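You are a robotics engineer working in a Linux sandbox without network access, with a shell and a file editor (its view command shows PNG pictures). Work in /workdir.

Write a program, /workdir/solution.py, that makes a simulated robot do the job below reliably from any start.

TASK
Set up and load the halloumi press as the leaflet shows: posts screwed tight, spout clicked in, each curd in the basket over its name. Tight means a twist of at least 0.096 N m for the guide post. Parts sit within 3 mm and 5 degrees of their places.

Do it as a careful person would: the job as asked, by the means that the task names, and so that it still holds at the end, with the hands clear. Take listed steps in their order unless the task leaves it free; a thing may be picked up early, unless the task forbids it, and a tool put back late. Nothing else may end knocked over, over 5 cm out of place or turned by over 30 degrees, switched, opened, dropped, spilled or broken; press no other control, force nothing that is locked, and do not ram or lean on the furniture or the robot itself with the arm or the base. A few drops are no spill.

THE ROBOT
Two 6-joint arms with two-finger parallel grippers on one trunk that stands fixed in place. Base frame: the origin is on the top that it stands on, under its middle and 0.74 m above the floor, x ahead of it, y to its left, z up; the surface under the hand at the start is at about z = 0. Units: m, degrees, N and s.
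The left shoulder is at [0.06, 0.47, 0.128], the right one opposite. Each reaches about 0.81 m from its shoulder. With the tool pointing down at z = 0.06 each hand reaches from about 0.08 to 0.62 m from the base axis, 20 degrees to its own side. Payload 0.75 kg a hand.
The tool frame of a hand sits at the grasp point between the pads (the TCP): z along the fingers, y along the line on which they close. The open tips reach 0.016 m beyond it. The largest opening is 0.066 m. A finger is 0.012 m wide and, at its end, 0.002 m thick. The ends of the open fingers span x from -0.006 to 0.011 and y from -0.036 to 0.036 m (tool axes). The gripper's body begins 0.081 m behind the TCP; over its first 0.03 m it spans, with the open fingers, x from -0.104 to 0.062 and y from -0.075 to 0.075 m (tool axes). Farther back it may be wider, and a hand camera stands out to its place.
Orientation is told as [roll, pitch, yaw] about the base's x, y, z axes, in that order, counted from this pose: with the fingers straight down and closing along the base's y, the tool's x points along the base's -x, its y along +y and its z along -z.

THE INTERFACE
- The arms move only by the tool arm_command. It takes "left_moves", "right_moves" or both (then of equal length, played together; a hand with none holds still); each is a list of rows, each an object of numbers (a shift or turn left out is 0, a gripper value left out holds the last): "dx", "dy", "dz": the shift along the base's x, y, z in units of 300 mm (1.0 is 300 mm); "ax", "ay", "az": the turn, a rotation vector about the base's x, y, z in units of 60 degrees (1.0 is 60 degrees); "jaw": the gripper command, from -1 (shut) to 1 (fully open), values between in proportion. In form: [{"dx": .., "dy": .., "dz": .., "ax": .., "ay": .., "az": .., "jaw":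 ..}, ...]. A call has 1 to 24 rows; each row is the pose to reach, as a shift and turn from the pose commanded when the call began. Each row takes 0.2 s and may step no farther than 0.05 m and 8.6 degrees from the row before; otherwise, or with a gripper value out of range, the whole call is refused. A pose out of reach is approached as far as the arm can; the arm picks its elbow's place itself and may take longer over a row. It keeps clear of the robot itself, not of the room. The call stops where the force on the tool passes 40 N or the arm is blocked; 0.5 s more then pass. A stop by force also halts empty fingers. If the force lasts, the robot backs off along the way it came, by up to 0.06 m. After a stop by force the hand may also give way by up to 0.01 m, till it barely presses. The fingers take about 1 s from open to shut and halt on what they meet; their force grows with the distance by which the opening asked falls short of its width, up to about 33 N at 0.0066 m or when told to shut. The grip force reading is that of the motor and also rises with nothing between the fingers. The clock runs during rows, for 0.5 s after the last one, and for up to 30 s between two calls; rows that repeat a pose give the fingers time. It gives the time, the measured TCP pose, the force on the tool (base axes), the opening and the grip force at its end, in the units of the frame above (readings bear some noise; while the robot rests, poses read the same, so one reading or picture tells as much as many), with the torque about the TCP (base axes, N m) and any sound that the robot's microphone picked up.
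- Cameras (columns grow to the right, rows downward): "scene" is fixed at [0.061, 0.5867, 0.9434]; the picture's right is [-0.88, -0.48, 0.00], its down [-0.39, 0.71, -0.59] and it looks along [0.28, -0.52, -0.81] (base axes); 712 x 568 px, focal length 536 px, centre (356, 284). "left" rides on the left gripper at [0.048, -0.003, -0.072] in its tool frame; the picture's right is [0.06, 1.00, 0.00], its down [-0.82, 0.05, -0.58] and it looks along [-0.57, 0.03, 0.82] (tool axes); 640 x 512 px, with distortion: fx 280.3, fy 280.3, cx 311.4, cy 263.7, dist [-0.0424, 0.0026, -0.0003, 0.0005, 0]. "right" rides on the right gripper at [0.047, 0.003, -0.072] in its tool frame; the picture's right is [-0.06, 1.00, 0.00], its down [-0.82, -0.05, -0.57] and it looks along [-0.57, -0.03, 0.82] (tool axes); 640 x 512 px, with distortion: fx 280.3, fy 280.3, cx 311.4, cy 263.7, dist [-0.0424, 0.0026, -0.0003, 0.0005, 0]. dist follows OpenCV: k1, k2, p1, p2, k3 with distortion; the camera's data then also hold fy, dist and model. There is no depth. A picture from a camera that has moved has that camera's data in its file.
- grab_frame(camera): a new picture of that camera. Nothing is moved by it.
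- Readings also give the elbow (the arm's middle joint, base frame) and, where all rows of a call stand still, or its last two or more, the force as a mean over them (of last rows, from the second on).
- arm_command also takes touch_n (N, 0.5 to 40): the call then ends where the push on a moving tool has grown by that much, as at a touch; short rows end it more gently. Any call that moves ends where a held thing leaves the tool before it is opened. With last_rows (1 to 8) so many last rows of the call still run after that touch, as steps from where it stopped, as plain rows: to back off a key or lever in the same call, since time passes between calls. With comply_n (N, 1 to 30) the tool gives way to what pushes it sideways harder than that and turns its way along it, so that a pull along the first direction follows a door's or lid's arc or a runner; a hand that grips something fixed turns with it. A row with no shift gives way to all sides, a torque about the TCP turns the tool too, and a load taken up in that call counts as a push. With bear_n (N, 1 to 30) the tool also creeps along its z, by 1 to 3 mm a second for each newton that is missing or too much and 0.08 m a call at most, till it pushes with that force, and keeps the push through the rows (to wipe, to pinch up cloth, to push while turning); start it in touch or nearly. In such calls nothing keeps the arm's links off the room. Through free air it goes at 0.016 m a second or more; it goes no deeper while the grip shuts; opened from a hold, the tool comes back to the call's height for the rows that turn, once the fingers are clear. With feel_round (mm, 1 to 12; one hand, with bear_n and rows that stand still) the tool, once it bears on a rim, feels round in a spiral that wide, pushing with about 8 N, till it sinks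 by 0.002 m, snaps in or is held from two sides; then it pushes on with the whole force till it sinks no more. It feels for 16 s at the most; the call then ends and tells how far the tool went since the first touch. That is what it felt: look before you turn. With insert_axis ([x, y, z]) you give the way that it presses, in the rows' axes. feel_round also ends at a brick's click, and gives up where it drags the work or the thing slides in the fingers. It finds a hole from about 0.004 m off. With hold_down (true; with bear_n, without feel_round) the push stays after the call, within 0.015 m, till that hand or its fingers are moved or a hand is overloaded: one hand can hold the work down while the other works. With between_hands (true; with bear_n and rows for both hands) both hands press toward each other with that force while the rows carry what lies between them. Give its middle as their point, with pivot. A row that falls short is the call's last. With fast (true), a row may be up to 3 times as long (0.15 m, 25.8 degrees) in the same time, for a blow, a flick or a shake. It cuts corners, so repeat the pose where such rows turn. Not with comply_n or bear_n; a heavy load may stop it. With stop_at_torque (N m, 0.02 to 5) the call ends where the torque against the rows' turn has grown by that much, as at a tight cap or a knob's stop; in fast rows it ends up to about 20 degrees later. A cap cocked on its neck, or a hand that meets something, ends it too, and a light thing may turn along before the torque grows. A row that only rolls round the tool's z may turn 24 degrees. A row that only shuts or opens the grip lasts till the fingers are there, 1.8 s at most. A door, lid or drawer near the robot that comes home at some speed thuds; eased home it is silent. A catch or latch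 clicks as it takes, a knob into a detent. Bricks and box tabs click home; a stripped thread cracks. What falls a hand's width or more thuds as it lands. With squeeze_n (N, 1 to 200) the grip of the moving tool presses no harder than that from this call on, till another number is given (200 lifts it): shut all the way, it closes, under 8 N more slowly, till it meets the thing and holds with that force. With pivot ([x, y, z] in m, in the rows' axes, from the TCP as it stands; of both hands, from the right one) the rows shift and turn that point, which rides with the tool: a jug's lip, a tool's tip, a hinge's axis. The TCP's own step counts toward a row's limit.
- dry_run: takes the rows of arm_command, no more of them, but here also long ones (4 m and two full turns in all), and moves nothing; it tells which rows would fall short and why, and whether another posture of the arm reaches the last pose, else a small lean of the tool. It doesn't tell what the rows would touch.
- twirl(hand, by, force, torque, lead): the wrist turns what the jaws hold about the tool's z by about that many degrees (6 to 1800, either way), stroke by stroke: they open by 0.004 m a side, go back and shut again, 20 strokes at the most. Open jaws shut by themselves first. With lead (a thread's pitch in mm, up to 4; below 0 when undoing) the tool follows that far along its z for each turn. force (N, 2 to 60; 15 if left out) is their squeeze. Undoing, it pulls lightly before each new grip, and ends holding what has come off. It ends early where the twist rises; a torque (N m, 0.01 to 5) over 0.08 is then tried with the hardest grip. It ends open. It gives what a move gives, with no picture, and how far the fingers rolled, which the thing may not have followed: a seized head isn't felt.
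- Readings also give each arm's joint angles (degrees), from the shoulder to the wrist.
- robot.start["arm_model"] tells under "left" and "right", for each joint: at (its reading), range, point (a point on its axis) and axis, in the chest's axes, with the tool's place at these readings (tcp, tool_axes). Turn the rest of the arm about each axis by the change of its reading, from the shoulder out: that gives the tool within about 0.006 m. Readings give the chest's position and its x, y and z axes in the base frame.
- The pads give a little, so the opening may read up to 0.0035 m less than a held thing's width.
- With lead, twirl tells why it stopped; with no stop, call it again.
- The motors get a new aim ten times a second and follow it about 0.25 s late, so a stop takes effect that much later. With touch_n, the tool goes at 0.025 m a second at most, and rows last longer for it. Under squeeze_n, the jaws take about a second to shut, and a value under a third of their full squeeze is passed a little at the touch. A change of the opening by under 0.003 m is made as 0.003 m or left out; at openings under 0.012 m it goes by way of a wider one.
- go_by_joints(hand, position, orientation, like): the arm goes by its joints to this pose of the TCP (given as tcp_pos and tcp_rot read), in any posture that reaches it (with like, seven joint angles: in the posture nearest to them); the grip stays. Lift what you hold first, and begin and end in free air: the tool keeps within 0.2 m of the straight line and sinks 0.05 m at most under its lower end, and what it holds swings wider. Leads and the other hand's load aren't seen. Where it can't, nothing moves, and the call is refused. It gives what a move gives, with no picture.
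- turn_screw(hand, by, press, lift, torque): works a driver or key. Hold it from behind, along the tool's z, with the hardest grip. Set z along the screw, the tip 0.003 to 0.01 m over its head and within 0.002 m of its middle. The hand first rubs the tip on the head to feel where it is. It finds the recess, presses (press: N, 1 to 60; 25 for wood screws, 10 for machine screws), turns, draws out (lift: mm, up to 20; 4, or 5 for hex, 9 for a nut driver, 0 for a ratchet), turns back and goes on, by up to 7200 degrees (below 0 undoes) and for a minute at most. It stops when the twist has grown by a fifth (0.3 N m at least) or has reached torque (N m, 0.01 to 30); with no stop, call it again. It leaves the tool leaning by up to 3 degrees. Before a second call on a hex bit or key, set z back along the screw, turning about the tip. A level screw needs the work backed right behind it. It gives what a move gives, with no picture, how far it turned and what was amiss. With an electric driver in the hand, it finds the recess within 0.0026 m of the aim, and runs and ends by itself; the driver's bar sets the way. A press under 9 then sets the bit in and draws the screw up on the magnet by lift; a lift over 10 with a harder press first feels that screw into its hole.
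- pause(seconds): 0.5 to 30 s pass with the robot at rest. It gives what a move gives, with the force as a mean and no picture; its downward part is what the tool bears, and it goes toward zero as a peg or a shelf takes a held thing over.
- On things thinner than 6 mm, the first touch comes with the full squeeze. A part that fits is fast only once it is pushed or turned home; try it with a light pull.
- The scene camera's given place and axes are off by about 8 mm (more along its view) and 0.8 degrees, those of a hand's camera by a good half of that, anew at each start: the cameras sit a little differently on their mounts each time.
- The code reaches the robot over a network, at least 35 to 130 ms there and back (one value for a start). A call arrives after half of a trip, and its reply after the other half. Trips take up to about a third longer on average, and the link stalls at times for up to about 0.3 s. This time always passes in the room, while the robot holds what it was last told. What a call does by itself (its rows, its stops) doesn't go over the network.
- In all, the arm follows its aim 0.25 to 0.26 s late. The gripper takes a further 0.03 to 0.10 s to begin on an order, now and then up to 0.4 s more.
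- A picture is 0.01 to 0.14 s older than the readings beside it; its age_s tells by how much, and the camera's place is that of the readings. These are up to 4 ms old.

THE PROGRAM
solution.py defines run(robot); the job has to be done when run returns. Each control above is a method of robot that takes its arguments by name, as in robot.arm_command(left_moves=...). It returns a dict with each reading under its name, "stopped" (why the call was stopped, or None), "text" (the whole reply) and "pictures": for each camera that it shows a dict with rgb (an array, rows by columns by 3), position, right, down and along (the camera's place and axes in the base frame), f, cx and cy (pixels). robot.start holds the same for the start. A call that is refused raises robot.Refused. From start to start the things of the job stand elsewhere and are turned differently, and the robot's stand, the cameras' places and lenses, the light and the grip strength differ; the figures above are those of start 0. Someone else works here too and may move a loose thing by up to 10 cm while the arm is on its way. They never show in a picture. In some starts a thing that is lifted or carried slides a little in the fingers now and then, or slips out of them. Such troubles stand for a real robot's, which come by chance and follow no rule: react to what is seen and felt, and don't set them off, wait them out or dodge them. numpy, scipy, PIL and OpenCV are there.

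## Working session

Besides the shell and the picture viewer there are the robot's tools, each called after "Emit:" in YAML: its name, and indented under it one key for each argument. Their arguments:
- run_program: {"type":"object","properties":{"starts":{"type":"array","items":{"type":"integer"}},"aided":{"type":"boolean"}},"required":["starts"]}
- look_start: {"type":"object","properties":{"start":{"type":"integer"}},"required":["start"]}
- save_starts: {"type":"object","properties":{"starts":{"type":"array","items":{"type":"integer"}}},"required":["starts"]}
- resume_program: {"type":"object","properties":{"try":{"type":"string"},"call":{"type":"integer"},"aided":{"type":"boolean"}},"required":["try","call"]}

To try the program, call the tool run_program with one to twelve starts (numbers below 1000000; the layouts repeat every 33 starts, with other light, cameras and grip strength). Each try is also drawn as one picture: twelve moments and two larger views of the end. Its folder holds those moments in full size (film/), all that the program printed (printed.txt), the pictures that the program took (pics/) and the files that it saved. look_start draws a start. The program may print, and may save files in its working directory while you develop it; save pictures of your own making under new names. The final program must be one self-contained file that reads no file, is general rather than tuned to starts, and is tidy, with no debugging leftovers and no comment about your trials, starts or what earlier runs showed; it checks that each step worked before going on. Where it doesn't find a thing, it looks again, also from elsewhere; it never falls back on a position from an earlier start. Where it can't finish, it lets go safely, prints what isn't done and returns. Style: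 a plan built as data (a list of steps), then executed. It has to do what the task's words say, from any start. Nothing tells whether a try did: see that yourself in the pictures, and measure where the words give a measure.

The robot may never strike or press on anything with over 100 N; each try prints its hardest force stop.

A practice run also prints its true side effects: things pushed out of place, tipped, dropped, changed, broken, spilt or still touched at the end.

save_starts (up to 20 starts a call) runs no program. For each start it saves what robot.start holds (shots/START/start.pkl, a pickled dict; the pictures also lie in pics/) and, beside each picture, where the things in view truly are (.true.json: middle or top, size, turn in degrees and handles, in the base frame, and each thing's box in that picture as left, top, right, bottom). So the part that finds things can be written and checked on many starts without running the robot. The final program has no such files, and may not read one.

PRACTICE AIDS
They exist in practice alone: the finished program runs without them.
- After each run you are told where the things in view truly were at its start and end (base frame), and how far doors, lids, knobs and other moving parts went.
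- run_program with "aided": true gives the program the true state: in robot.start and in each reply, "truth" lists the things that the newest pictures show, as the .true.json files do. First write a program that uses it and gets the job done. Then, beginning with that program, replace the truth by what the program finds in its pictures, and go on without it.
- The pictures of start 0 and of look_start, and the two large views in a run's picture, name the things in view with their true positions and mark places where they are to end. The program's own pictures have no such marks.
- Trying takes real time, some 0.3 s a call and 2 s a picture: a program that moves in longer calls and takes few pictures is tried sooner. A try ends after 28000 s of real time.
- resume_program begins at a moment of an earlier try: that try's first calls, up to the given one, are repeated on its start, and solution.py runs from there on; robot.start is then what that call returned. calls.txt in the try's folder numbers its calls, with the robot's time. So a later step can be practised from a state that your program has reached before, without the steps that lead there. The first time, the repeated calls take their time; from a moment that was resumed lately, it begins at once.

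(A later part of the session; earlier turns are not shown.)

```bash
cd /workdir && cat src/c_sight.py src/d_arm.py
```

```text
# ------------------------------------------------------- pictures and fitting

OPPONENT = np.array([[0.3, 0.5, 0.2], [1.2, -1.2, 0.0], [0.5, 0.5, -1.0]], np.float32)
TINT = np.array([[0.3, 0.5, 0.2], [1, -1, 0], [0, 1, -1]], np.float32)
NEAR_PLANE = 0.01


@dataclass(eq=False)
class Thing:
    kind: str
    pose: np.ndarray
    flavour: str = ""
    placed: bool = False

    @property
    def shape(self):
        return SHAPES[self.kind]

    @property
    def centre(self):
        return apply(self.pose, self.shape.centre)


class View:
    """One picture of a hand's camera. Its place follows the arm's present calibration."""

    def __init__(self, arm, picture, told_pose):
        self.arm, self.told_pose, self.opening, self.rgb = arm, told_pose, arm.opening, picture["rgb"]
        self.focal = np.array([picture["f"], picture.get("fy", picture["f"])])
        self.centre = np.array([picture["cx"], picture["cy"]])
        self.dist = np.array(picture.get("dist", np.zeros(5)), float)
        self.size = np.array(self.rgb.shape[1::-1])
        self.colour = cv2.GaussianBlur(self.rgb.astype(np.float32), (0, 0), 0.6) @ OPPONENT.T
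        self.locate()

    def locate(self):
        self.reading = backward(self.arm.told_shoulder, self.told_pose @ inverse(self.arm.told_mount))
        self.tool = self.arm.tool_at(self.reading + self.arm.offsets)
        self.pose = self.tool @ self.arm.mount
        self.eye = self.pose[:3, 3]

    def project(self, points):
        local = (points - self.eye) @ self.pose[:3, :3]
        flat = local[..., :2] / np.maximum(local[..., 2:], 1e-3)
        x, y = np.moveaxis(flat.clip(-2.2, 2.2), -1, 0)
        r = x * x + y * y
        k1, k2, p1, p2, k3 = self.dist
        gain = 1 + r * (k1 + r * (k2 + r * k3))
        return np.stack([x * gain + 2 * p1 * x * y + p2 * (r + 2 * x * x),
                         y * gain + 2 * p2 * x * y + p1 * (r + 2 * y * y)], -1) * self.focal + self.centre

    def undistort(self, pixels):
        K = np.array([[self.focal[0], 0, self.centre[0]], [0, self.focal[1], self.centre[1]], [0, 0, 1]])
        return cv2.undistortPoints(np.asarray(pixels, float).reshape(-1, 1, 2), K, self.dist)[:, 0]

    def inside(self, pixels, border=4):
        return ((pixels > border) & (pixels < self.size - 1 - border)).all(-1)

    def sample(self, pixels, image=None):
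        image = self.colour if image is None else image
        return cv2.remap(image, pixels.astype(np.float32), None, cv2.INTER_LINEAR, borderMode=cv2.BORDER_REPLICATE)

    def finger_poses(self):
        return {side: self.tool @ pose((0, side * self.opening / 2, 0)) for side in FINGERS}

    def clear_mask(self):
        """1 where the fingers don't cover the picture."""
        mask = np.ones(self.rgb.shape[:2], np.uint8)
        for side, T in self.finger_poses().items():
            for loft in FINGERS[side].lofts:
                cv2.fillConvexPoly(mask, cv2.convexHull(self.project(apply(T, loft)).astype(np.int32)), 0)
        return cv2.erode(mask, np.ones((7, 7), np.uint8))

    def shows(self, points):
        """The pixels of a grid of points, and whether each lies in the picture, clear of the fingers."""
        pixels = self.project(points)
        ahead = (points - self.eye) @ self.pose[:3, 2] > NEAR_PLANE
        return pixels, ahead & self.inside(pixels) & (self.sample(pixels, self.clear_mask()) > 0)

    def tint(self, pixels):
        """Lightness, redness and yellowness, against those of the table top."""
        return np.log(self.sample(pixels, self.rgb).astype(np.float32) + 10) @ TINT.T - self.arm.table_tint

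    def hidden(self, points, bodies):
        """Which points lie behind one of the bodies, given as (shape, pose)."""
        rays = points - self.eye
        reach = norm(rays)
        rays = rays / reach[:, None]
        hidden = np.zeros(len(points), bool)
        for shape, T in bodies:
            middle = apply(T, shape.centre) - self.eye
            along = (rays @ middle).clip(0, reach)
            near = np.flatnonzero(norm(middle - rays * along[:, None]) < shape.radius)
            if len(near):
                corners = apply(T, shape.triangles) - self.eye
                sides = np.cross(corners, np.roll(corners, -1, 1))
                volume = (sides[:, 0] * corners[:, 2]).sum(1)
                sides, volume = sides[volume < 0], volume[volume < 0]
                share = (rays[near] @ sides.reshape(-1, 3).T).reshape(len(near), -1, 3)
                hit = (share <= 0).all(2) & (share.sum(2) * (reach[near, None] - MM) < volume)
                hidden[near] |= hit.any(1)
        return hidden

    def outline(self, shape, T, others=(), most=400):
        """Indices of the shape's edge samples that this picture should show."""
        facing = np.einsum("nkd,nd->nk", shape.normals, apply(inverse(T), self.eye) - shape.points) > 0
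        index = np.flatnonzero((facing[:, 0] != facing[:, 1]) | (shape.crease & facing.any(1)))
        points = apply(T, shape.points[index])
        index = index[self.inside(self.project(points)) & ((points - self.eye) @ self.pose[:3, 2] > NEAR_PLANE)]
        index = index[::1 + len(index) // (2 * most)]
        bodies = [(shape, T), *[(FINGERS[s], F) for s, F in self.finger_poses().items()],
                  *[(other.shape, other.pose) for other in others]]
        return index[~self.hidden(apply(T, shape.points[index]), bodies)]

    def across(self, points, tangents):
        """Pixels of edge samples, the edges' normals there, and pixels moved along these per metre."""
        pixels = self.project(points)
        slopes = np.stack([self.project(points + 1e-4 * axis) - pixels for axis in np.eye(3)], -1) / 1e-4
        normals = unit(np.einsum("nkd,nd->nk", slopes, tangents))[:, ::-1] * [1, -1]
        return pixels, normals, np.einsum("nk,nkd->nd", normals, slopes)

    def edge_strength(self, pixels, normals, reach):
        """Edge contrast, in 0..1, at half-pixel steps from -reach to reach across each edge."""
        steps = np.arange(-2 * reach - 2, 2 * reach + 3) / 2
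        line = pixels[:, None] + normals[:, None] * steps[:, None]
        along = normals[:, None, ::-1] * [1.2, -1.2]
        profile = (self.sample(line - along) + self.sample(line) + self.sample(line + along)) / 3
        slope = norm(profile[:, 3:-1] - profile[:, 1:-3]) / (profile[:, 2:-2, 0] + 30)
        return slope / (slope + 0.06)

    def find_edges(self, pixels, normals, reach):
        """The offset of the nearest clear edge across each sample, and its contrast."""
        strength = self.edge_strength(pixels, normals, reach)
        left, mid, right = strength[:, :-2], strength[:, 1:-1], strength[:, 2:]
        offsets = np.arange(1 - 2 * reach, 2 * reach) / 2
        merit = ((mid >= left) & (mid > right)) * mid ** 2 * np.exp(-(offsets / reach) ** 2)
        pick = np.arange(len(pixels)), merit.argmax(1)
        fine = (left - right)[pick] / np.minimum(4 * (left - 2 * mid + right)[pick], -1e-6)
        return offsets[pick[1]] + fine.clip(-0.25, 0.25), mid[pick] * (merit[pick] > 0)


def search(shape, T, views, twists, others=(), most=120):
    """The nudge of T, out of twists, that lays the most edges on edges in the pictures."""
    scores = np.zeros(len(twists))
    for view in views:
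        index = view.outline(shape, T, others, most)
        if len(index) < 10:
            continue
        points = apply(T, shape.points[index])
        pixels, normals, slopes = view.across(points, shape.tangents[index] @ T[:3, :3].T)
        moves = twists @ np.c_[slopes, np.cross(points - T[:3, 3], slopes)].T
        reach = int(min(np.abs(moves).max(), 60)) + 2
        strength = cv2.blur(view.edge_strength(pixels, normals, reach), (3, 1))
        steps = np.rint(2 * (moves + reach)).astype(int).clip(0, 4 * reach)
        scores += strength[np.arange(len(index)), steps].sum(1)
    return nudged(T, twists[scores.argmax()])


def refine(shape, T, views, spread, others=(), prior=None, reaches=(4, 3, 2, 2)):
    """Least-squares fit of the pose to the pictures' edges.

    The columns of spread are the twists by which the pose may be off the prior.
    Gives the pose and the share of the expected edges that were found there.
    """
    prior = T if prior is None else prior
    stiffness = np.linalg.inv(spread @ spread.T + 1e-12 * np.eye(6))
    found = 0.0
    for round_, reach in enumerate(reaches):
        if round_ % 2 == 0:
            outlines = [view.outline(shape, T, others) for view in views]
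        rows, offsets, contrast = [], [], []
        for view, index in zip(views, outlines):
            if len(index):
                points = apply(T, shape.points[index])
                pixels, normals, slopes = view.across(points, shape.tangents[index] @ T[:3, :3].T)
                rows.append(np.c_[slopes, np.cross(points - T[:3, 3], slopes)])
                offset, strength = view.find_edges(pixels, normals, reach)
                offsets.append(offset)
                contrast.append(strength)
        if sum(map(len, rows)) < 15:
            return T, 0.0
        rows, offsets, contrast = map(np.concatenate, (rows, offsets, contrast))
        step, error = np.zeros(6), twist_between(T, prior)
        for _ in range(4):
            miss = offsets - rows @ step
            weight = contrast ** 2 / (1 + (miss / (0.3 * reach)) ** 2) ** 2
            step = np.linalg.solve((rows.T * weight) @ rows + stiffness,
                                   (rows.T * weight) @ offsets + stiffness @ error)
        T = nudged(T, step)
        found = float(np.mean((np.abs(miss) < 1.0) * np.clip(contrast / 0.4, 0, 1) ** 2))
    return T, found


def spread_of(x=0.0, y=0.0, z=0.0, roll=0.0, pitch=0.0, yaw=0.0, axes=np.eye(3), pivot=np.zeros(3)):
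    """Twists, as columns, of so many millimetres along the axes and degrees about them, round the pivot."""
    twists = np.block([[axes, np.cross(pivot, axes.T).T], [np.zeros((3, 3)), axes]])
    return twists * np.r_[np.array([x, y, z]) * MM, np.array([roll, pitch, yaw]) * DEG]


def lattice(spread, counts):
    """All twists with counts[i] even steps from minus to plus column i of spread."""
    steps = [np.linspace(-1, 1, n) if n > 1 else [0.0] for n in counts]
    return np.array(list(itertools.product(*steps))) @ spread.T


# ----------------------------------------------------------------------- arms

WEIGHTS = 9.81 * np.array([0, 0, 0.86, 0, 0.51, 0.65])
COMPLIANCE = np.array([0, 0.17, 0.15, 0.6, 0.4, 0]) * DEG
FRICTION = np.array([0.27, 0.2, 0.25, 0.03, 0.08, 0.05]) * DEG
FRICTION_PER_SAG = 0.3
WAKE_UP = np.array([0, 0, 0, 0, 0, 0.9]) * DEG
WIDEST = 0.066
ROW_SHIFT, ROW_TURN = 0.03, 6 * DEG
PATH_ROWS = 18


def camera_pose(picture):
    return pose(picture["position"], orthonormal(np.c_[picture["right"], picture["down"], picture["along"]]))


class Arm:
    """One arm, in true angles and poses. Its moves make up for the sag and friction of its joints."""

    def __init__(self, robot, hand):
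        model, chest = robot.start["arm_model"][hand], np.array(robot.start["chest position"])
        self.robot, self.hand = robot, hand
        self.shoulder = self.told_shoulder = np.round(chest + model["point"][1], 3)
        self.offsets, self.load, self.jaw, self.mounts_seen = np.zeros(6), 0.0, WIDEST, []
        self.table_tint = np.zeros(3, np.float32)
        self.read(robot.start)
        self.mount = self.told_mount = inverse(self.tool) @ camera_pose(robot.start["pictures"][hand])
        self.command = self.reading + self.sag(self.reading)

    def read(self, reply):
        axes = Rotation.from_euler("xyz", reply[self.hand + "_tcp_rot"], degrees=True).as_matrix() @ tool_axes(0)
        self.reading = backward(self.told_shoulder, pose(reply[self.hand + "_tcp_pos"], axes))
        self.opening = reply[self.hand + "_gripper_width"]
        self.reply = reply

    @property
    def q(self):
        return self.reading + self.offsets

    @property
    def tool(self):
        return self.tool_at(self.q)

    def tool_at(self, q):
        return forward(self.shoulder, q)[0]

    def angles_for(self, T):
        """The joint angles of a tool pose, or None where the arm can't take it."""
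        q = backward(self.shoulder, T)
        return q if within_limits(q) else None

    def line(self, A, B):
        """Joint angles along the straight line from A to B, or None where it leaves the arm's reach."""
        twist = twist_between(A, B)
        count = 2 + int(max(norm(twist[:3]) / 0.008, norm(twist[3:]) / (3 * DEG)))
        path = np.array([backward(self.shoulder, nudged(A, twist * share)) for share in np.linspace(0, 1, count)])
        return path if within_limits(path[1:], 5 * DEG) and np.abs(np.diff(path, axis=0)).max() < 30 * DEG else None

    def sag(self, q):
        """By how much the command has to lead the joints so that they bear the arm and its load."""
        T, points, axes = forward(self.shoulder, q)
        levers = np.cross(axes[:, None], np.vstack([points, T[:3, 3]]) - points[:, None])[..., 2]
        return COMPLIANCE * (np.triu(levers) @ np.r_[WEIGHTS, self.load])

    def send(self, commands, **options):
        start, rows = forward(self.shoulder, self.command)[0], []
        jump = twist_between(start, forward(self.shoulder, commands[0])[0])
        lead_in = np.linspace(self.command, commands[0], 2 + int(norm(jump[:3]) / 0.04 + norm(jump[3:]) / (8 * DEG)))
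        for command in [*lead_in[1:], *commands[1:]]:
            twist = twist_between(start, forward(self.shoulder, command)[0]) / np.repeat([0.3, 60 * DEG], 3)
            rows.append(dict(zip(("dx", "dy", "dz", "ax", "ay", "az"), twist.tolist()), jaw=2 * self.jaw / WIDEST - 1))
        self.read(self.robot.arm_command(**{self.hand + "_moves": rows}, **options))
        self.command = self.reading + self.sag(self.reading) if self.reply["stopped"] else commands[-1]

    def drive(self, targets, free=True):
        """One call through the targets. After a move through free air, the miss corrects the next command."""
        targets, way, commands = targets - self.offsets, np.zeros(6), []
        for q, step in zip(targets, np.diff([self.reading, *targets], axis=0)):
            way, sag = np.where(np.abs(step) > 0.01 * DEG, np.sign(step), way), self.sag(q)
            commands.append(q + sag + way * (FRICTION + FRICTION_PER_SAG * np.abs(sag)))
        rest = targets[-1] + sag
        self.send([*commands, commands[-1] + WAKE_UP, commands[-1] - WAKE_UP, rest + WAKE_UP, rest])
        if self.reply["stopped"]:
            raise Trouble(f"the {self.hand} arm was stopped: {self.reply['stopped']}")
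        if free:
            self.command = self.command - 0.4 * np.abs(way) * (targets[-1] - self.reading)

    def follow(self, path, pace=1.0, free=True):
        """Runs along a path of joint angles, easing in and out."""
        path = np.array(path)
        tools = [self.tool_at(q) for q in path]
        twists = np.array([twist_between(a, b) for a, b in zip(tools, tools[1:])])
        rows = np.maximum(norm(twists[:, :3]) / ROW_SHIFT, norm(twists[:, 3:]) / ROW_TURN)
        clock = np.r_[0, np.cumsum(rows / pace + 1e-6)]
        calls = int(clock[-1] / (PATH_ROWS - 3)) + 1
        span = clock[-1] / calls
        speeds = np.ones(int(span) + 1) if span < 2 else np.r_[0.3, 0.7, np.ones(int(span) - 1), 0.6, 0.25, 0.08]
        for call in range(calls):
            times = span * (call + np.cumsum(speeds) / speeds.sum())
            self.drive(np.array([np.interp(times, clock, joint) for joint in path.T]).T, free)

    def glide(self, T, pace=1.0, free=True):
        path = self.line(self.tool, T)
        if path is None:
            raise Trouble(f"the {self.hand} arm has no straight way there")
        self.follow(path, pace, free)

    def miss(self, T, tip):
        """The twist that would take the tool to T, with its shift measured at the tip, a point of the tool."""
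        return twist_between(self.tool @ pose(tip), T @ pose(tip))

    def inch(self, T, tip=(0, 0, 0), free=True):
        """A step of a few millimetres. The wrist stands in for the sticky waist and elbow where it can."""
        tool, points, axes = forward(self.shoulder, self.q)
        weights = np.repeat([1, 0.02], 3)
        slopes, miss = np.c_[np.cross(axes, apply(tool, tip) - points), axes], self.miss(T, tip)
        for moving in ([1, 3, 4, 5], [0, 1, 3, 4, 5], [1, 2, 3, 4, 5], [0, 1, 2, 3, 4, 5]):
            step = np.zeros(6)
            step[moving] = np.linalg.lstsq((slopes[moving] * weights).T, miss * weights, rcond=1e-3)[0]
            if norm((miss - step @ slopes)[3:]) < 0.9 * DEG:
                break
        self.drive(self.q + step * [[0.6], [1]], free)

    def settle(self, T, tip=(0, 0, 0), within=0.8 * MM):
        """Corrects the pose in free air till the tip is off by no more than that, or twice as much in height."""
        for _ in range(7):
            miss = self.miss(T, tip)
            if norm(miss[:3] * [1, 1, 0.5]) < within and norm(miss[3:]) < 1.2 * DEG:
                return
            self.inch(T, tip)

    def grip(self, opening, squeeze=200):
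        self.jaw = float(np.clip(opening, 0, WIDEST))
        self.send([self.command] * 3, squeeze_n=squeeze)

    def look(self):
        picture = self.robot.grab_frame(camera=self.hand)["pictures"][self.hand]
        told_tool = forward(self.told_shoulder, self.reading)[0]
        self.mounts_seen.append(inverse(told_tool) @ camera_pose(picture))
        return View(self, picture, camera_pose(picture))
```

```bash
cd /workdir && cat src/e_calibration.py src/f_finding.py
```

```text
# ---------------------------------------------------------------- calibration
# Joint offsets and camera mounts, by bundle adjustment of features that several pictures share.

ARM_DOUBT = np.r_[[2 * DEG] * 6, [8 * MM] * 3, [0.5 * DEG] * 3]
PICTURE_DOUBT = np.repeat([0.2 * MM, 0.03 * DEG], 3)
TABLE_DOUBT = 3 * MM


def features_of(view):
    sift = cv2.SIFT_create(1500, contrastThreshold=0.015, enable_precise_upscale=True)
    marks, looks = sift.detectAndCompute(cv2.cvtColor(view.rgb, cv2.COLOR_RGB2GRAY), view.clear_mask())
    if len(marks) < 2:
        return np.zeros((2, 2)), np.zeros((2, 128), np.float32)
    return view.undistort([mark.pt for mark in marks]), np.sqrt(looks / looks.sum(1, keepdims=True))


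def matches_between(first, second):
    distance = np.sqrt(2 - 2 * (first[1] @ second[1].T).clip(0, 1))
    nearest, ranked = distance.argmin(1), np.partition(distance, 1, axis=1)
    mutual = distance.argmin(0)[nearest] == np.arange(len(nearest))
    kept = np.flatnonzero(mutual & (ranked[:, 0] < 0.8 * ranked[:, 1]))
    if len(kept) >= 15:
        agree = cv2.findEssentialMat(first[0][kept], second[0][nearest[kept]], np.eye(3), cv2.USAC_MAGSAC, 0.999, 0.003)[1]
        if agree is not None and agree.sum() >= 15:
            return np.c_[kept, nearest[kept]][agree[:, 0] > 0]
    return np.zeros((0, 2), int)


def feature_tracks(views):
    """For each sighting of a shared feature: the picture, the feature, and its ray in the camera's axes."""
    features = [features_of(view) for view in views]
    first = np.cumsum([0] + [len(rays) for rays, _ in features])
    stances = np.array([np.r_[view.eye + 0.2 * view.pose[:3, 2], 0.1 * view.pose[:3, 2]] for view in views])
    pairs = {tuple(sorted((i, j))) for i, stance in enumerate(stances) for j in norm(stances - stance).argsort()[1:15]}
    links = np.vstack([matches_between(features[i], features[j]) + first[[i, j]] for i, j in sorted(pairs)])
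    graph = sparse.coo_matrix((np.ones(len(links)), links.T), shape=(first[-1],) * 2)
    track = sparse.csgraph.connected_components(graph, directed=False)[1]
    picture = np.repeat(np.arange(len(views)), np.diff(first))
    sightings = np.bincount(track)
    pictures = np.bincount(np.unique(np.c_[track, picture], axis=0)[:, 0])
    kept = ((sightings >= 2) & (sightings == pictures))[track]
    rays = np.vstack([rays for rays, _ in features])
    return picture[kept], np.unique(track[kept], return_inverse=True)[1], rays[kept]


def sums_by(index, values):
    sums = np.zeros((index.max() + 1, *values.shape[1:]))
    np.add.at(sums, index, values)
    return sums


def triangulate(cameras, track, rays):
    ways = unit(np.einsum("nij,nj->ni", cameras[:, :3, :3], np.c_[rays, np.ones(len(rays))]))
    across = np.eye(3) - ways[:, :, None] * ways[:, None]
    return np.linalg.solve(sums_by(track, across) + 1e-9 * np.eye(3), sums_by(track, across @ cameras[:, :3, 3:]))[..., 0]


def calibrate(arms, views):
    """Sets each arm's offsets and mount, with the table at z = 0. Gives the median error in pixels."""
    for arm in arms:
        seen = [twist_between(arm.told_mount, mount) for mount in arm.mounts_seen]
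        arm.told_mount = nudged(arm.told_mount, np.median(seen, 0))
    for view in views:
        view.locate()
    picture, track, rays = feature_tracks(views)
    doubt = np.r_[np.tile(ARM_DOUBT, len(arms)), np.tile(PICTURE_DOUBT, len(views)), TABLE_DOUBT]
    errors, size = np.zeros(len(doubt)), 6 * len(views)
    for k, arm in enumerate(arms):
        errors[12 * k:12 * k + 12] = np.r_[arm.offsets, twist_between(arm.told_mount, arm.mount)]
    for round_, scale in enumerate([30, 20, 10, 10, 5, 5, 3, 2, 1, 1, 0.6, 0.5, 0.5, 0.5, 0.5, 0.5]):
        cameras, chain = [], np.c_[np.zeros((size, 12 * len(arms))), np.eye(size), np.arange(size) % 6 == 2]
        for i, view in enumerate(views):
            at = 12 * arms.index(view.arm)
            tool, points, axes = forward(view.arm.told_shoulder + errors[-1] * UP, view.reading + errors[at:at + 6])
            camera = tool @ nudged(view.arm.told_mount, errors[at + 6:at + 12])
            cameras.append(nudged(camera, errors[12 * len(arms) + 6 * i:][:6]))
            chain[6 * i:6 * i + 6, at:at + 12] = np.c_[np.c_[np.cross(axes, camera[:3, 3] - points), axes].T,
                                                       np.kron(np.eye(2), tool[:3, :3])]
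        cameras = np.array(cameras)[picture]
        if round_ in (0, 2, 4, 6):
            marks = triangulate(cameras, track, rays)
        reach = marks[track] - cameras[:, :3, 3]
        local = np.einsum("nji,nj->ni", cameras[:, :3, :3], reach)
        depth = local[:, 2:].clip(0.02)
        miss = (local[:, :2] / depth - rays) * views[0].focal
        weight = ((0.04 < depth) & (depth < 1.5)) / np.hypot(1, norm(miss)[:, None] / scale) / max(0.6 * scale, 0.3)
        by_mark = np.concatenate([np.broadcast_to(np.eye(2), (len(rays), 2, 2)), -(local[:, :2] / depth)[..., None]], 2)
        by_mark = by_mark @ cameras[:, :3, :3].transpose(0, 2, 1) * (weight * views[0].focal / depth)[..., None]
        slopes = np.concatenate([-by_mark, np.cross(by_mark, reach[:, None]), by_mark], 2)
        columns = np.c_[6 * picture[:, None] + np.arange(6), size + 3 * track[:, None] + np.arange(3)]
        jacobian = sparse.csr_matrix((slopes.ravel(), np.repeat(columns, 2, 0).ravel(), np.arange(2 * len(rays) + 1) * 9))
        hessian, gradient = (jacobian.T @ jacobian).tocsr(), jacobian.T @ (miss * weight).ravel()
        blocks = sums_by(track, by_mark.transpose(0, 2, 1) @ by_mark) + 100 * np.eye(3)
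        if round_ >= 10:
            height = marks[:, 2]
            sure = (np.linalg.inv(blocks)[:, 2, 2] < (2 * MM) ** 2) & (np.abs(height) < (8 if round_ < 13 else 3) * MM)
            pull = sure / (MM ** 2 + height ** 2)
            blocks[:, 2, 2] += pull
            gradient[size + 2::3] += pull * height
        loose = sparse.bsr_matrix((np.linalg.inv(blocks), np.arange(len(marks)), np.arange(len(marks) + 1))).tocsr()
        coupling = hessian[:size, size:]
        reduced = (hessian[:size, :size] - coupling @ loose @ coupling.T).toarray()
        step = -np.linalg.solve(chain.T @ reduced @ chain + np.diag(doubt ** -2),
                                chain.T @ (gradient[:size] - coupling @ (loose @ gradient[size:])) + errors / doubt ** 2)
        errors += step
        marks -= (loose @ (gradient[size:] + coupling.T @ (chain @ step))).reshape(-1, 3)
    for k, arm in enumerate(arms):
        arm.offsets, arm.mount = errors[12 * k:12 * k + 6], nudged(arm.told_mount, errors[12 * k + 6:12 * k + 12])
        arm.shoulder = arm.told_shoulder + errors[-1] * UP
    for view in views:
        view.locate()
    return float(np.median(norm(miss)))


# -------------------------------------------------------------------- finding

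@dataclass
class Looks:
    """How a kind of thing rests on the table and shows from above."""
    count: int
    rest: np.ndarray
    levels: tuple
    yaws: np.ndarray
    play: dict
    tints: list


def yaws_of(step, span=360):
    return np.arange(0, span, step) * DEG


LYING_POST = pose((0, 0, 16.4 * MM), about_y(93.9 * DEG))
CURD_TINTS = {"plain": (0.5, -0.23, -0.31), "mint": (0.45, -0.29, -0.08), "chilli": (0.35, 0.03, -0.02)}
LOOKS = {
    "board": Looks(1, pose(), (88, 10), yaws_of(3), dict(x=8, y=8, yaw=3), [(0.17, 0, 0.08)]),
    "leaflet": Looks(1, pose(), (4,), np.arange(-30, 31, 3) * DEG, dict(x=8, y=30, yaw=3), [(0.5, -0.23, -0.31)]),
    "slate": Looks(1, pose(), (4,), yaws_of(3, 180), dict(x=8, y=6, yaw=3), [(-0.25, -0.25, -0.38)]),
    "beam": Looks(1, pose(), (15,), yaws_of(3, 180), dict(x=5, y=8, yaw=2), [(-0.2, 0.04, -0.14)]),
    "curd": Looks(4, pose(), (45,), yaws_of(360), dict(x=5, y=5), list(CURD_TINTS.values())),
    "cup": Looks(1, pose(), (45,), yaws_of(360), dict(x=5, y=5), [(-0.1, -0.2, -0.3)]),
    "weight": Looks(2, pose(), (32,), yaws_of(360), dict(x=5, y=5), [(-0.55, -0.18, -0.29)]),
    "basket": Looks(4, pose(), (32,), yaws_of(360), dict(x=5, y=5), [(-0.3, -0.09, 0.1)]),
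    "follower": Looks(4, pose(), (10, 32), yaws_of(360), dict(x=5, y=5), [(0.22, -0.05, 0.05)]),
    "post": Looks(2, LYING_POST, (15,), yaws_of(6), dict(x=8, y=5, z=1, pitch=1, yaw=5), [(0.0, 0.02, 0.18)]),
    "spout": Looks(1, pose(), (10,), yaws_of(10), dict(x=5, y=5, yaw=8),
                   [(-0.5, 0.36, 0.2), (-0.2, 0.25, 0.1), (0.3, 0.15, 0.0), (0.45, -0.15, -0.2)]),
}
TINT_SPREAD = np.array([0.3, 0.08, 0.1], np.float32)
CELL = 2.5 * MM
LEAST_MERIT = {"leaflet": 0.2, "slate": 0.3, "board": 0.3}
TABLE_TOP = np.array([[-0.05, -0.72], [0.84, 0.72]])


def likeness(tint, kinds):
    """From 0 to 1: how like one of these tints, and how unlike the table's, each tint is."""
    own, table = [np.min([(((tint - np.float32(kind)) / TINT_SPREAD) ** 2).sum(-1) for kind in group], 0)
                  for group in (kinds, [(-0.15, 0, 0), (0.1, 0, 0)])]
    return (table + 0.2) / (table + 0.6) / (1 + own / 4) ** 2


def learn_table_tint(arm, views):
    grid = np.stack(np.meshgrid(np.arange(0.1, 0.7, 0.02), np.arange(-0.6, 0.6, 0.02), [0.0]), -1)[:, :, 0]
    tints = []
    for view in views:
        pixels, shown = view.shows(grid)
        tints.append(view.tint(pixels)[shown & (norm(grid - view.eye) < 0.5)])
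    arm.table_tint = arm.table_tint + np.median(np.vstack(tints), 0)


class TopView:
    """The pictures laid over each other on level planes, in which only edges at that height coincide."""

    def __init__(self, views, area, screens=()):
        self.views, self.corner, self.screens, self.levels = views, area[0], screens, {}
        self.grid = np.stack(np.meshgrid(*[np.arange(*ends, CELL) for ends in area.T]), -1)

    def shadow(self, view, height):
        """Where the screens hide the plane at this height."""
        mask = np.zeros(self.grid.shape[:2], np.uint8)
        for screen in self.screens:
            for loft in screen.shape.lofts:
                corners = apply(screen.pose, loft) - view.eye
                depth = view.eye[2] - height
                if corners[:, 2].max() > -depth:
                    cast = view.eye[:2] + corners[:, :2] * depth / (-corners[:, 2:]).clip(0.02, depth)
                    cv2.fillConvexPoly(mask, cv2.convexHull(((cast - self.corner) / CELL).astype(np.int32)), 1)
        return mask > 0

    def level(self, millimetres):
        """The mean tint, and the mean edge strength as a vector of twice the edge's angle."""
        if millimetres not in self.levels:
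            points = np.dstack([self.grid, np.full(self.grid.shape[:2], millimetres * MM)]).astype(np.float32)
            sums = np.zeros((*points.shape[:2], 6), np.float32)
            for view in self.views:
                pixels, shown = view.shows(points)
                rays = (view.eye - points).astype(np.float32)
                weight = (shown & ~self.shadow(view, millimetres * MM)) * (rays[..., 2] / (rays ** 2).sum(2) ** 1.5) ** 2
                colour = view.sample(pixels)
                dx, dy = [cv2.Sobel(colour, -1, *axis, scale=0.125) / (colour[..., :1] + 30) for axis in ((1, 0), (0, 1))]
                edge = np.dstack([(dx * dx - dy * dy).sum(2), 2 * (dx * dy).sum(2)])
                edge /= norm(edge)[..., None] + 0.03 ** 2
                sums += np.dstack([view.tint(pixels), edge, np.ones_like(weight)]) * weight[..., None]
            means = sums[..., :5] / (sums[..., 5:] + 1)
            self.levels[millimetres] = means[..., :3], cv2.GaussianBlur(means[..., 3:], (0, 0), 0.8)
        return self.levels[millimetres]

    def candidates(self, kind, count, rest=None):
        """The poses at which the kind's outline and tint match best."""
        shape, looks = SHAPES[kind], LOOKS[kind]
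        rest = looks.rest if rest is None else rest
        facing = shape.normals @ rest[2, :3] > 0.05
        shown = (facing[:, 0] != facing[:, 1]) | (shape.crease & facing.any(1))
        points, tangents = apply(rest, shape.points[shown]), shape.tangents[shown] @ rest[:3, :3].T
        gaps = np.abs(points[:, 2:] - np.array(looks.levels) * MM)
        shown = (gaps.min(1) < 9 * MM) & (np.abs(tangents[:, 2]) < 0.7)
        points, tangents, level = points[shown], tangents[shown], gaps.argmin(1)[shown]
        skin = apply(rest, shape.skin)
        skin = skin[np.abs(skin[:, 2] - looks.levels[0] * MM) < 25 * MM]
        middle = skin.mean(0) * [1, 1, 0]
        half = int(norm((np.vstack([points, skin]) - middle)[:, :2]).max() / CELL) + 2

        def correlate(image, places, weights, yaw):
            kernel = np.zeros((2 * half + 1, 2 * half + 1), np.float32)
            cells = np.rint((places - middle) @ about_z(yaw).T / CELL).astype(int) + half
            np.add.at(kernel, (cells[:, 1], cells[:, 0]), weights)
            return cv2.filter2D(image, -1, kernel, borderType=cv2.BORDER_CONSTANT)

        tint = likeness(self.level(looks.levels[0])[0], looks.tints)
        best, best_yaw = np.zeros((2, *tint.shape))
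        for yaw in looks.yaws:
            angles = 2 * (np.arctan2(tangents[:, 1], tangents[:, 0]) + yaw) + np.pi
            edges = sum(correlate(self.level(height)[1][..., i], points[level == k], wave(angles[level == k]), yaw)
                        for k, height in enumerate(looks.levels) for i, wave in enumerate((np.cos, np.sin)))
            score = edges / len(points) * (0.2 + correlate(tint, skin, 1 / len(skin), yaw))
            best, best_yaw = np.maximum(best, score), np.where(score > best, yaw, best_yaw)
        poses = []
        for _ in range(count):
            cell = np.unravel_index(best.argmax(), best.shape)
            for flip in (0, np.pi)[:1 + (kind in ("post", "spout"))]:
                poses.append(pose((*self.grid[cell], 0), about_z(best_yaw[cell] + flip)) @ shifted(rest, -middle))
            best[norm(self.grid - self.grid[cell]) < 0.02] = 0
        return poses


def nearest_views(views, point, count):
    shown = [view for view in views if view.shows(point[None, None])[1].all()]
    return sorted(shown, key=lambda view: norm(view.eye - point))[:count]


def tints_of(thing, views, others=()):
    """Tints of the thing's skin where the pictures show it, and whether each is washed out."""
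    skin = apply(thing.pose, thing.shape.skin[::1 + len(thing.shape.skin) // 400])
    tints, washed_out = [np.zeros((0, 3))], [np.zeros(0, bool)]
    for view in views:
        pixels, shown = view.shows(skin[None])
        shown &= ~view.hidden(skin, [(body.shape, body.pose) for body in (thing, *others)])
        tints.append(view.tint(pixels)[shown])
        washed_out.append(view.sample(pixels, view.rgb)[shown].max(1) > 250)
    return np.vstack(tints), np.concatenate(washed_out)


def share_on_slate(kind, T, others):
    """How much of the thing's underside lies over the slate."""
    skin = apply(T, SHAPES[kind].skin)
    underside = skin[skin[:, 2] < skin[:, 2].min() + 8 * MM]
    return max([np.mean((np.abs(apply(inverse(slate.pose), underside)) < slate.shape.skin.max(0) + 2 * MM)[:, :2].all(1))
                for slate in others if slate.kind == "slate"], default=0.0)


def fit_on_table(kind, T, views, others=()):
    """The thing fitted to the pictures near this pose, and how well it matches them."""
    shape, looks = SHAPES[kind], LOOKS[kind]
    views = nearest_views(views, apply(T, shape.centre), 8 if shape.radius > 0.1 else 4)
    play = looks.play | (dict(z=4, roll=14, pitch=14) if 0 < share_on_slate(kind, T, others) < 0.65 else {})
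    spread = spread_of(**play, axes=about_z(heading(T @ inverse(looks.rest))), pivot=T[:3, :3] @ shape.centre)
    steps = [(5 if len(play) > 3 else 9) * (size > 0) for size in norm(spread.T)]
    T = search(shape, T, views, lattice(spread, steps), others)
    T, found = refine(shape, T, views, spread / 2, others)
    thing = Thing(kind, T)
    tints = tints_of(thing, views, others)[0]
    return thing, found * (0.7 + likeness(tints, looks.tints).mean()) if len(tints) else 0.0


def overlaps(thing, other):
    """Whether the two would take up much the same place on the table."""
    if "slate" in (thing.kind, other.kind) or norm(thing.centre - other.centre) > thing.shape.radius + other.shape.radius:
        return False
    small, large = sorted((thing, other), key=lambda body: body.shape.radius)
    gaps = cKDTree(apply(large.pose, large.shape.skin)[:, :2]).query(apply(small.pose, small.shape.skin)[:, :2])[0]
    return np.mean(gaps < 3 * MM) > 0.4


def find_things(views, wanted, known, area=TABLE_TOP):
    """Looks for the wanted numbers of each kind among the known things. Gives those that it is sure of."""
    screens = [thing for thing in known if thing.kind in ("board", "leaflet", "slate")]
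    top, fits, found = TopView(views, area, screens), [], []
    for kind, count in wanted.items():
        for T in top.candidates(kind, count + 4):
            raised = SLATE_TOP * MM * min(1, 2 * share_on_slate(kind, T, screens))
            fits.append(fit_on_table(kind, shifted(T, raised * UP), views, screens))
    for thing, merit in sorted(fits, key=lambda fit: -fit[1]):
        taken = sum(other.kind == thing.kind for other in found) == wanted[thing.kind]
        if merit > LEAST_MERIT.get(thing.kind, 0.45) and not taken and not any(overlaps(thing, other) for other in known + found):
            found.append(thing)
    return found
```

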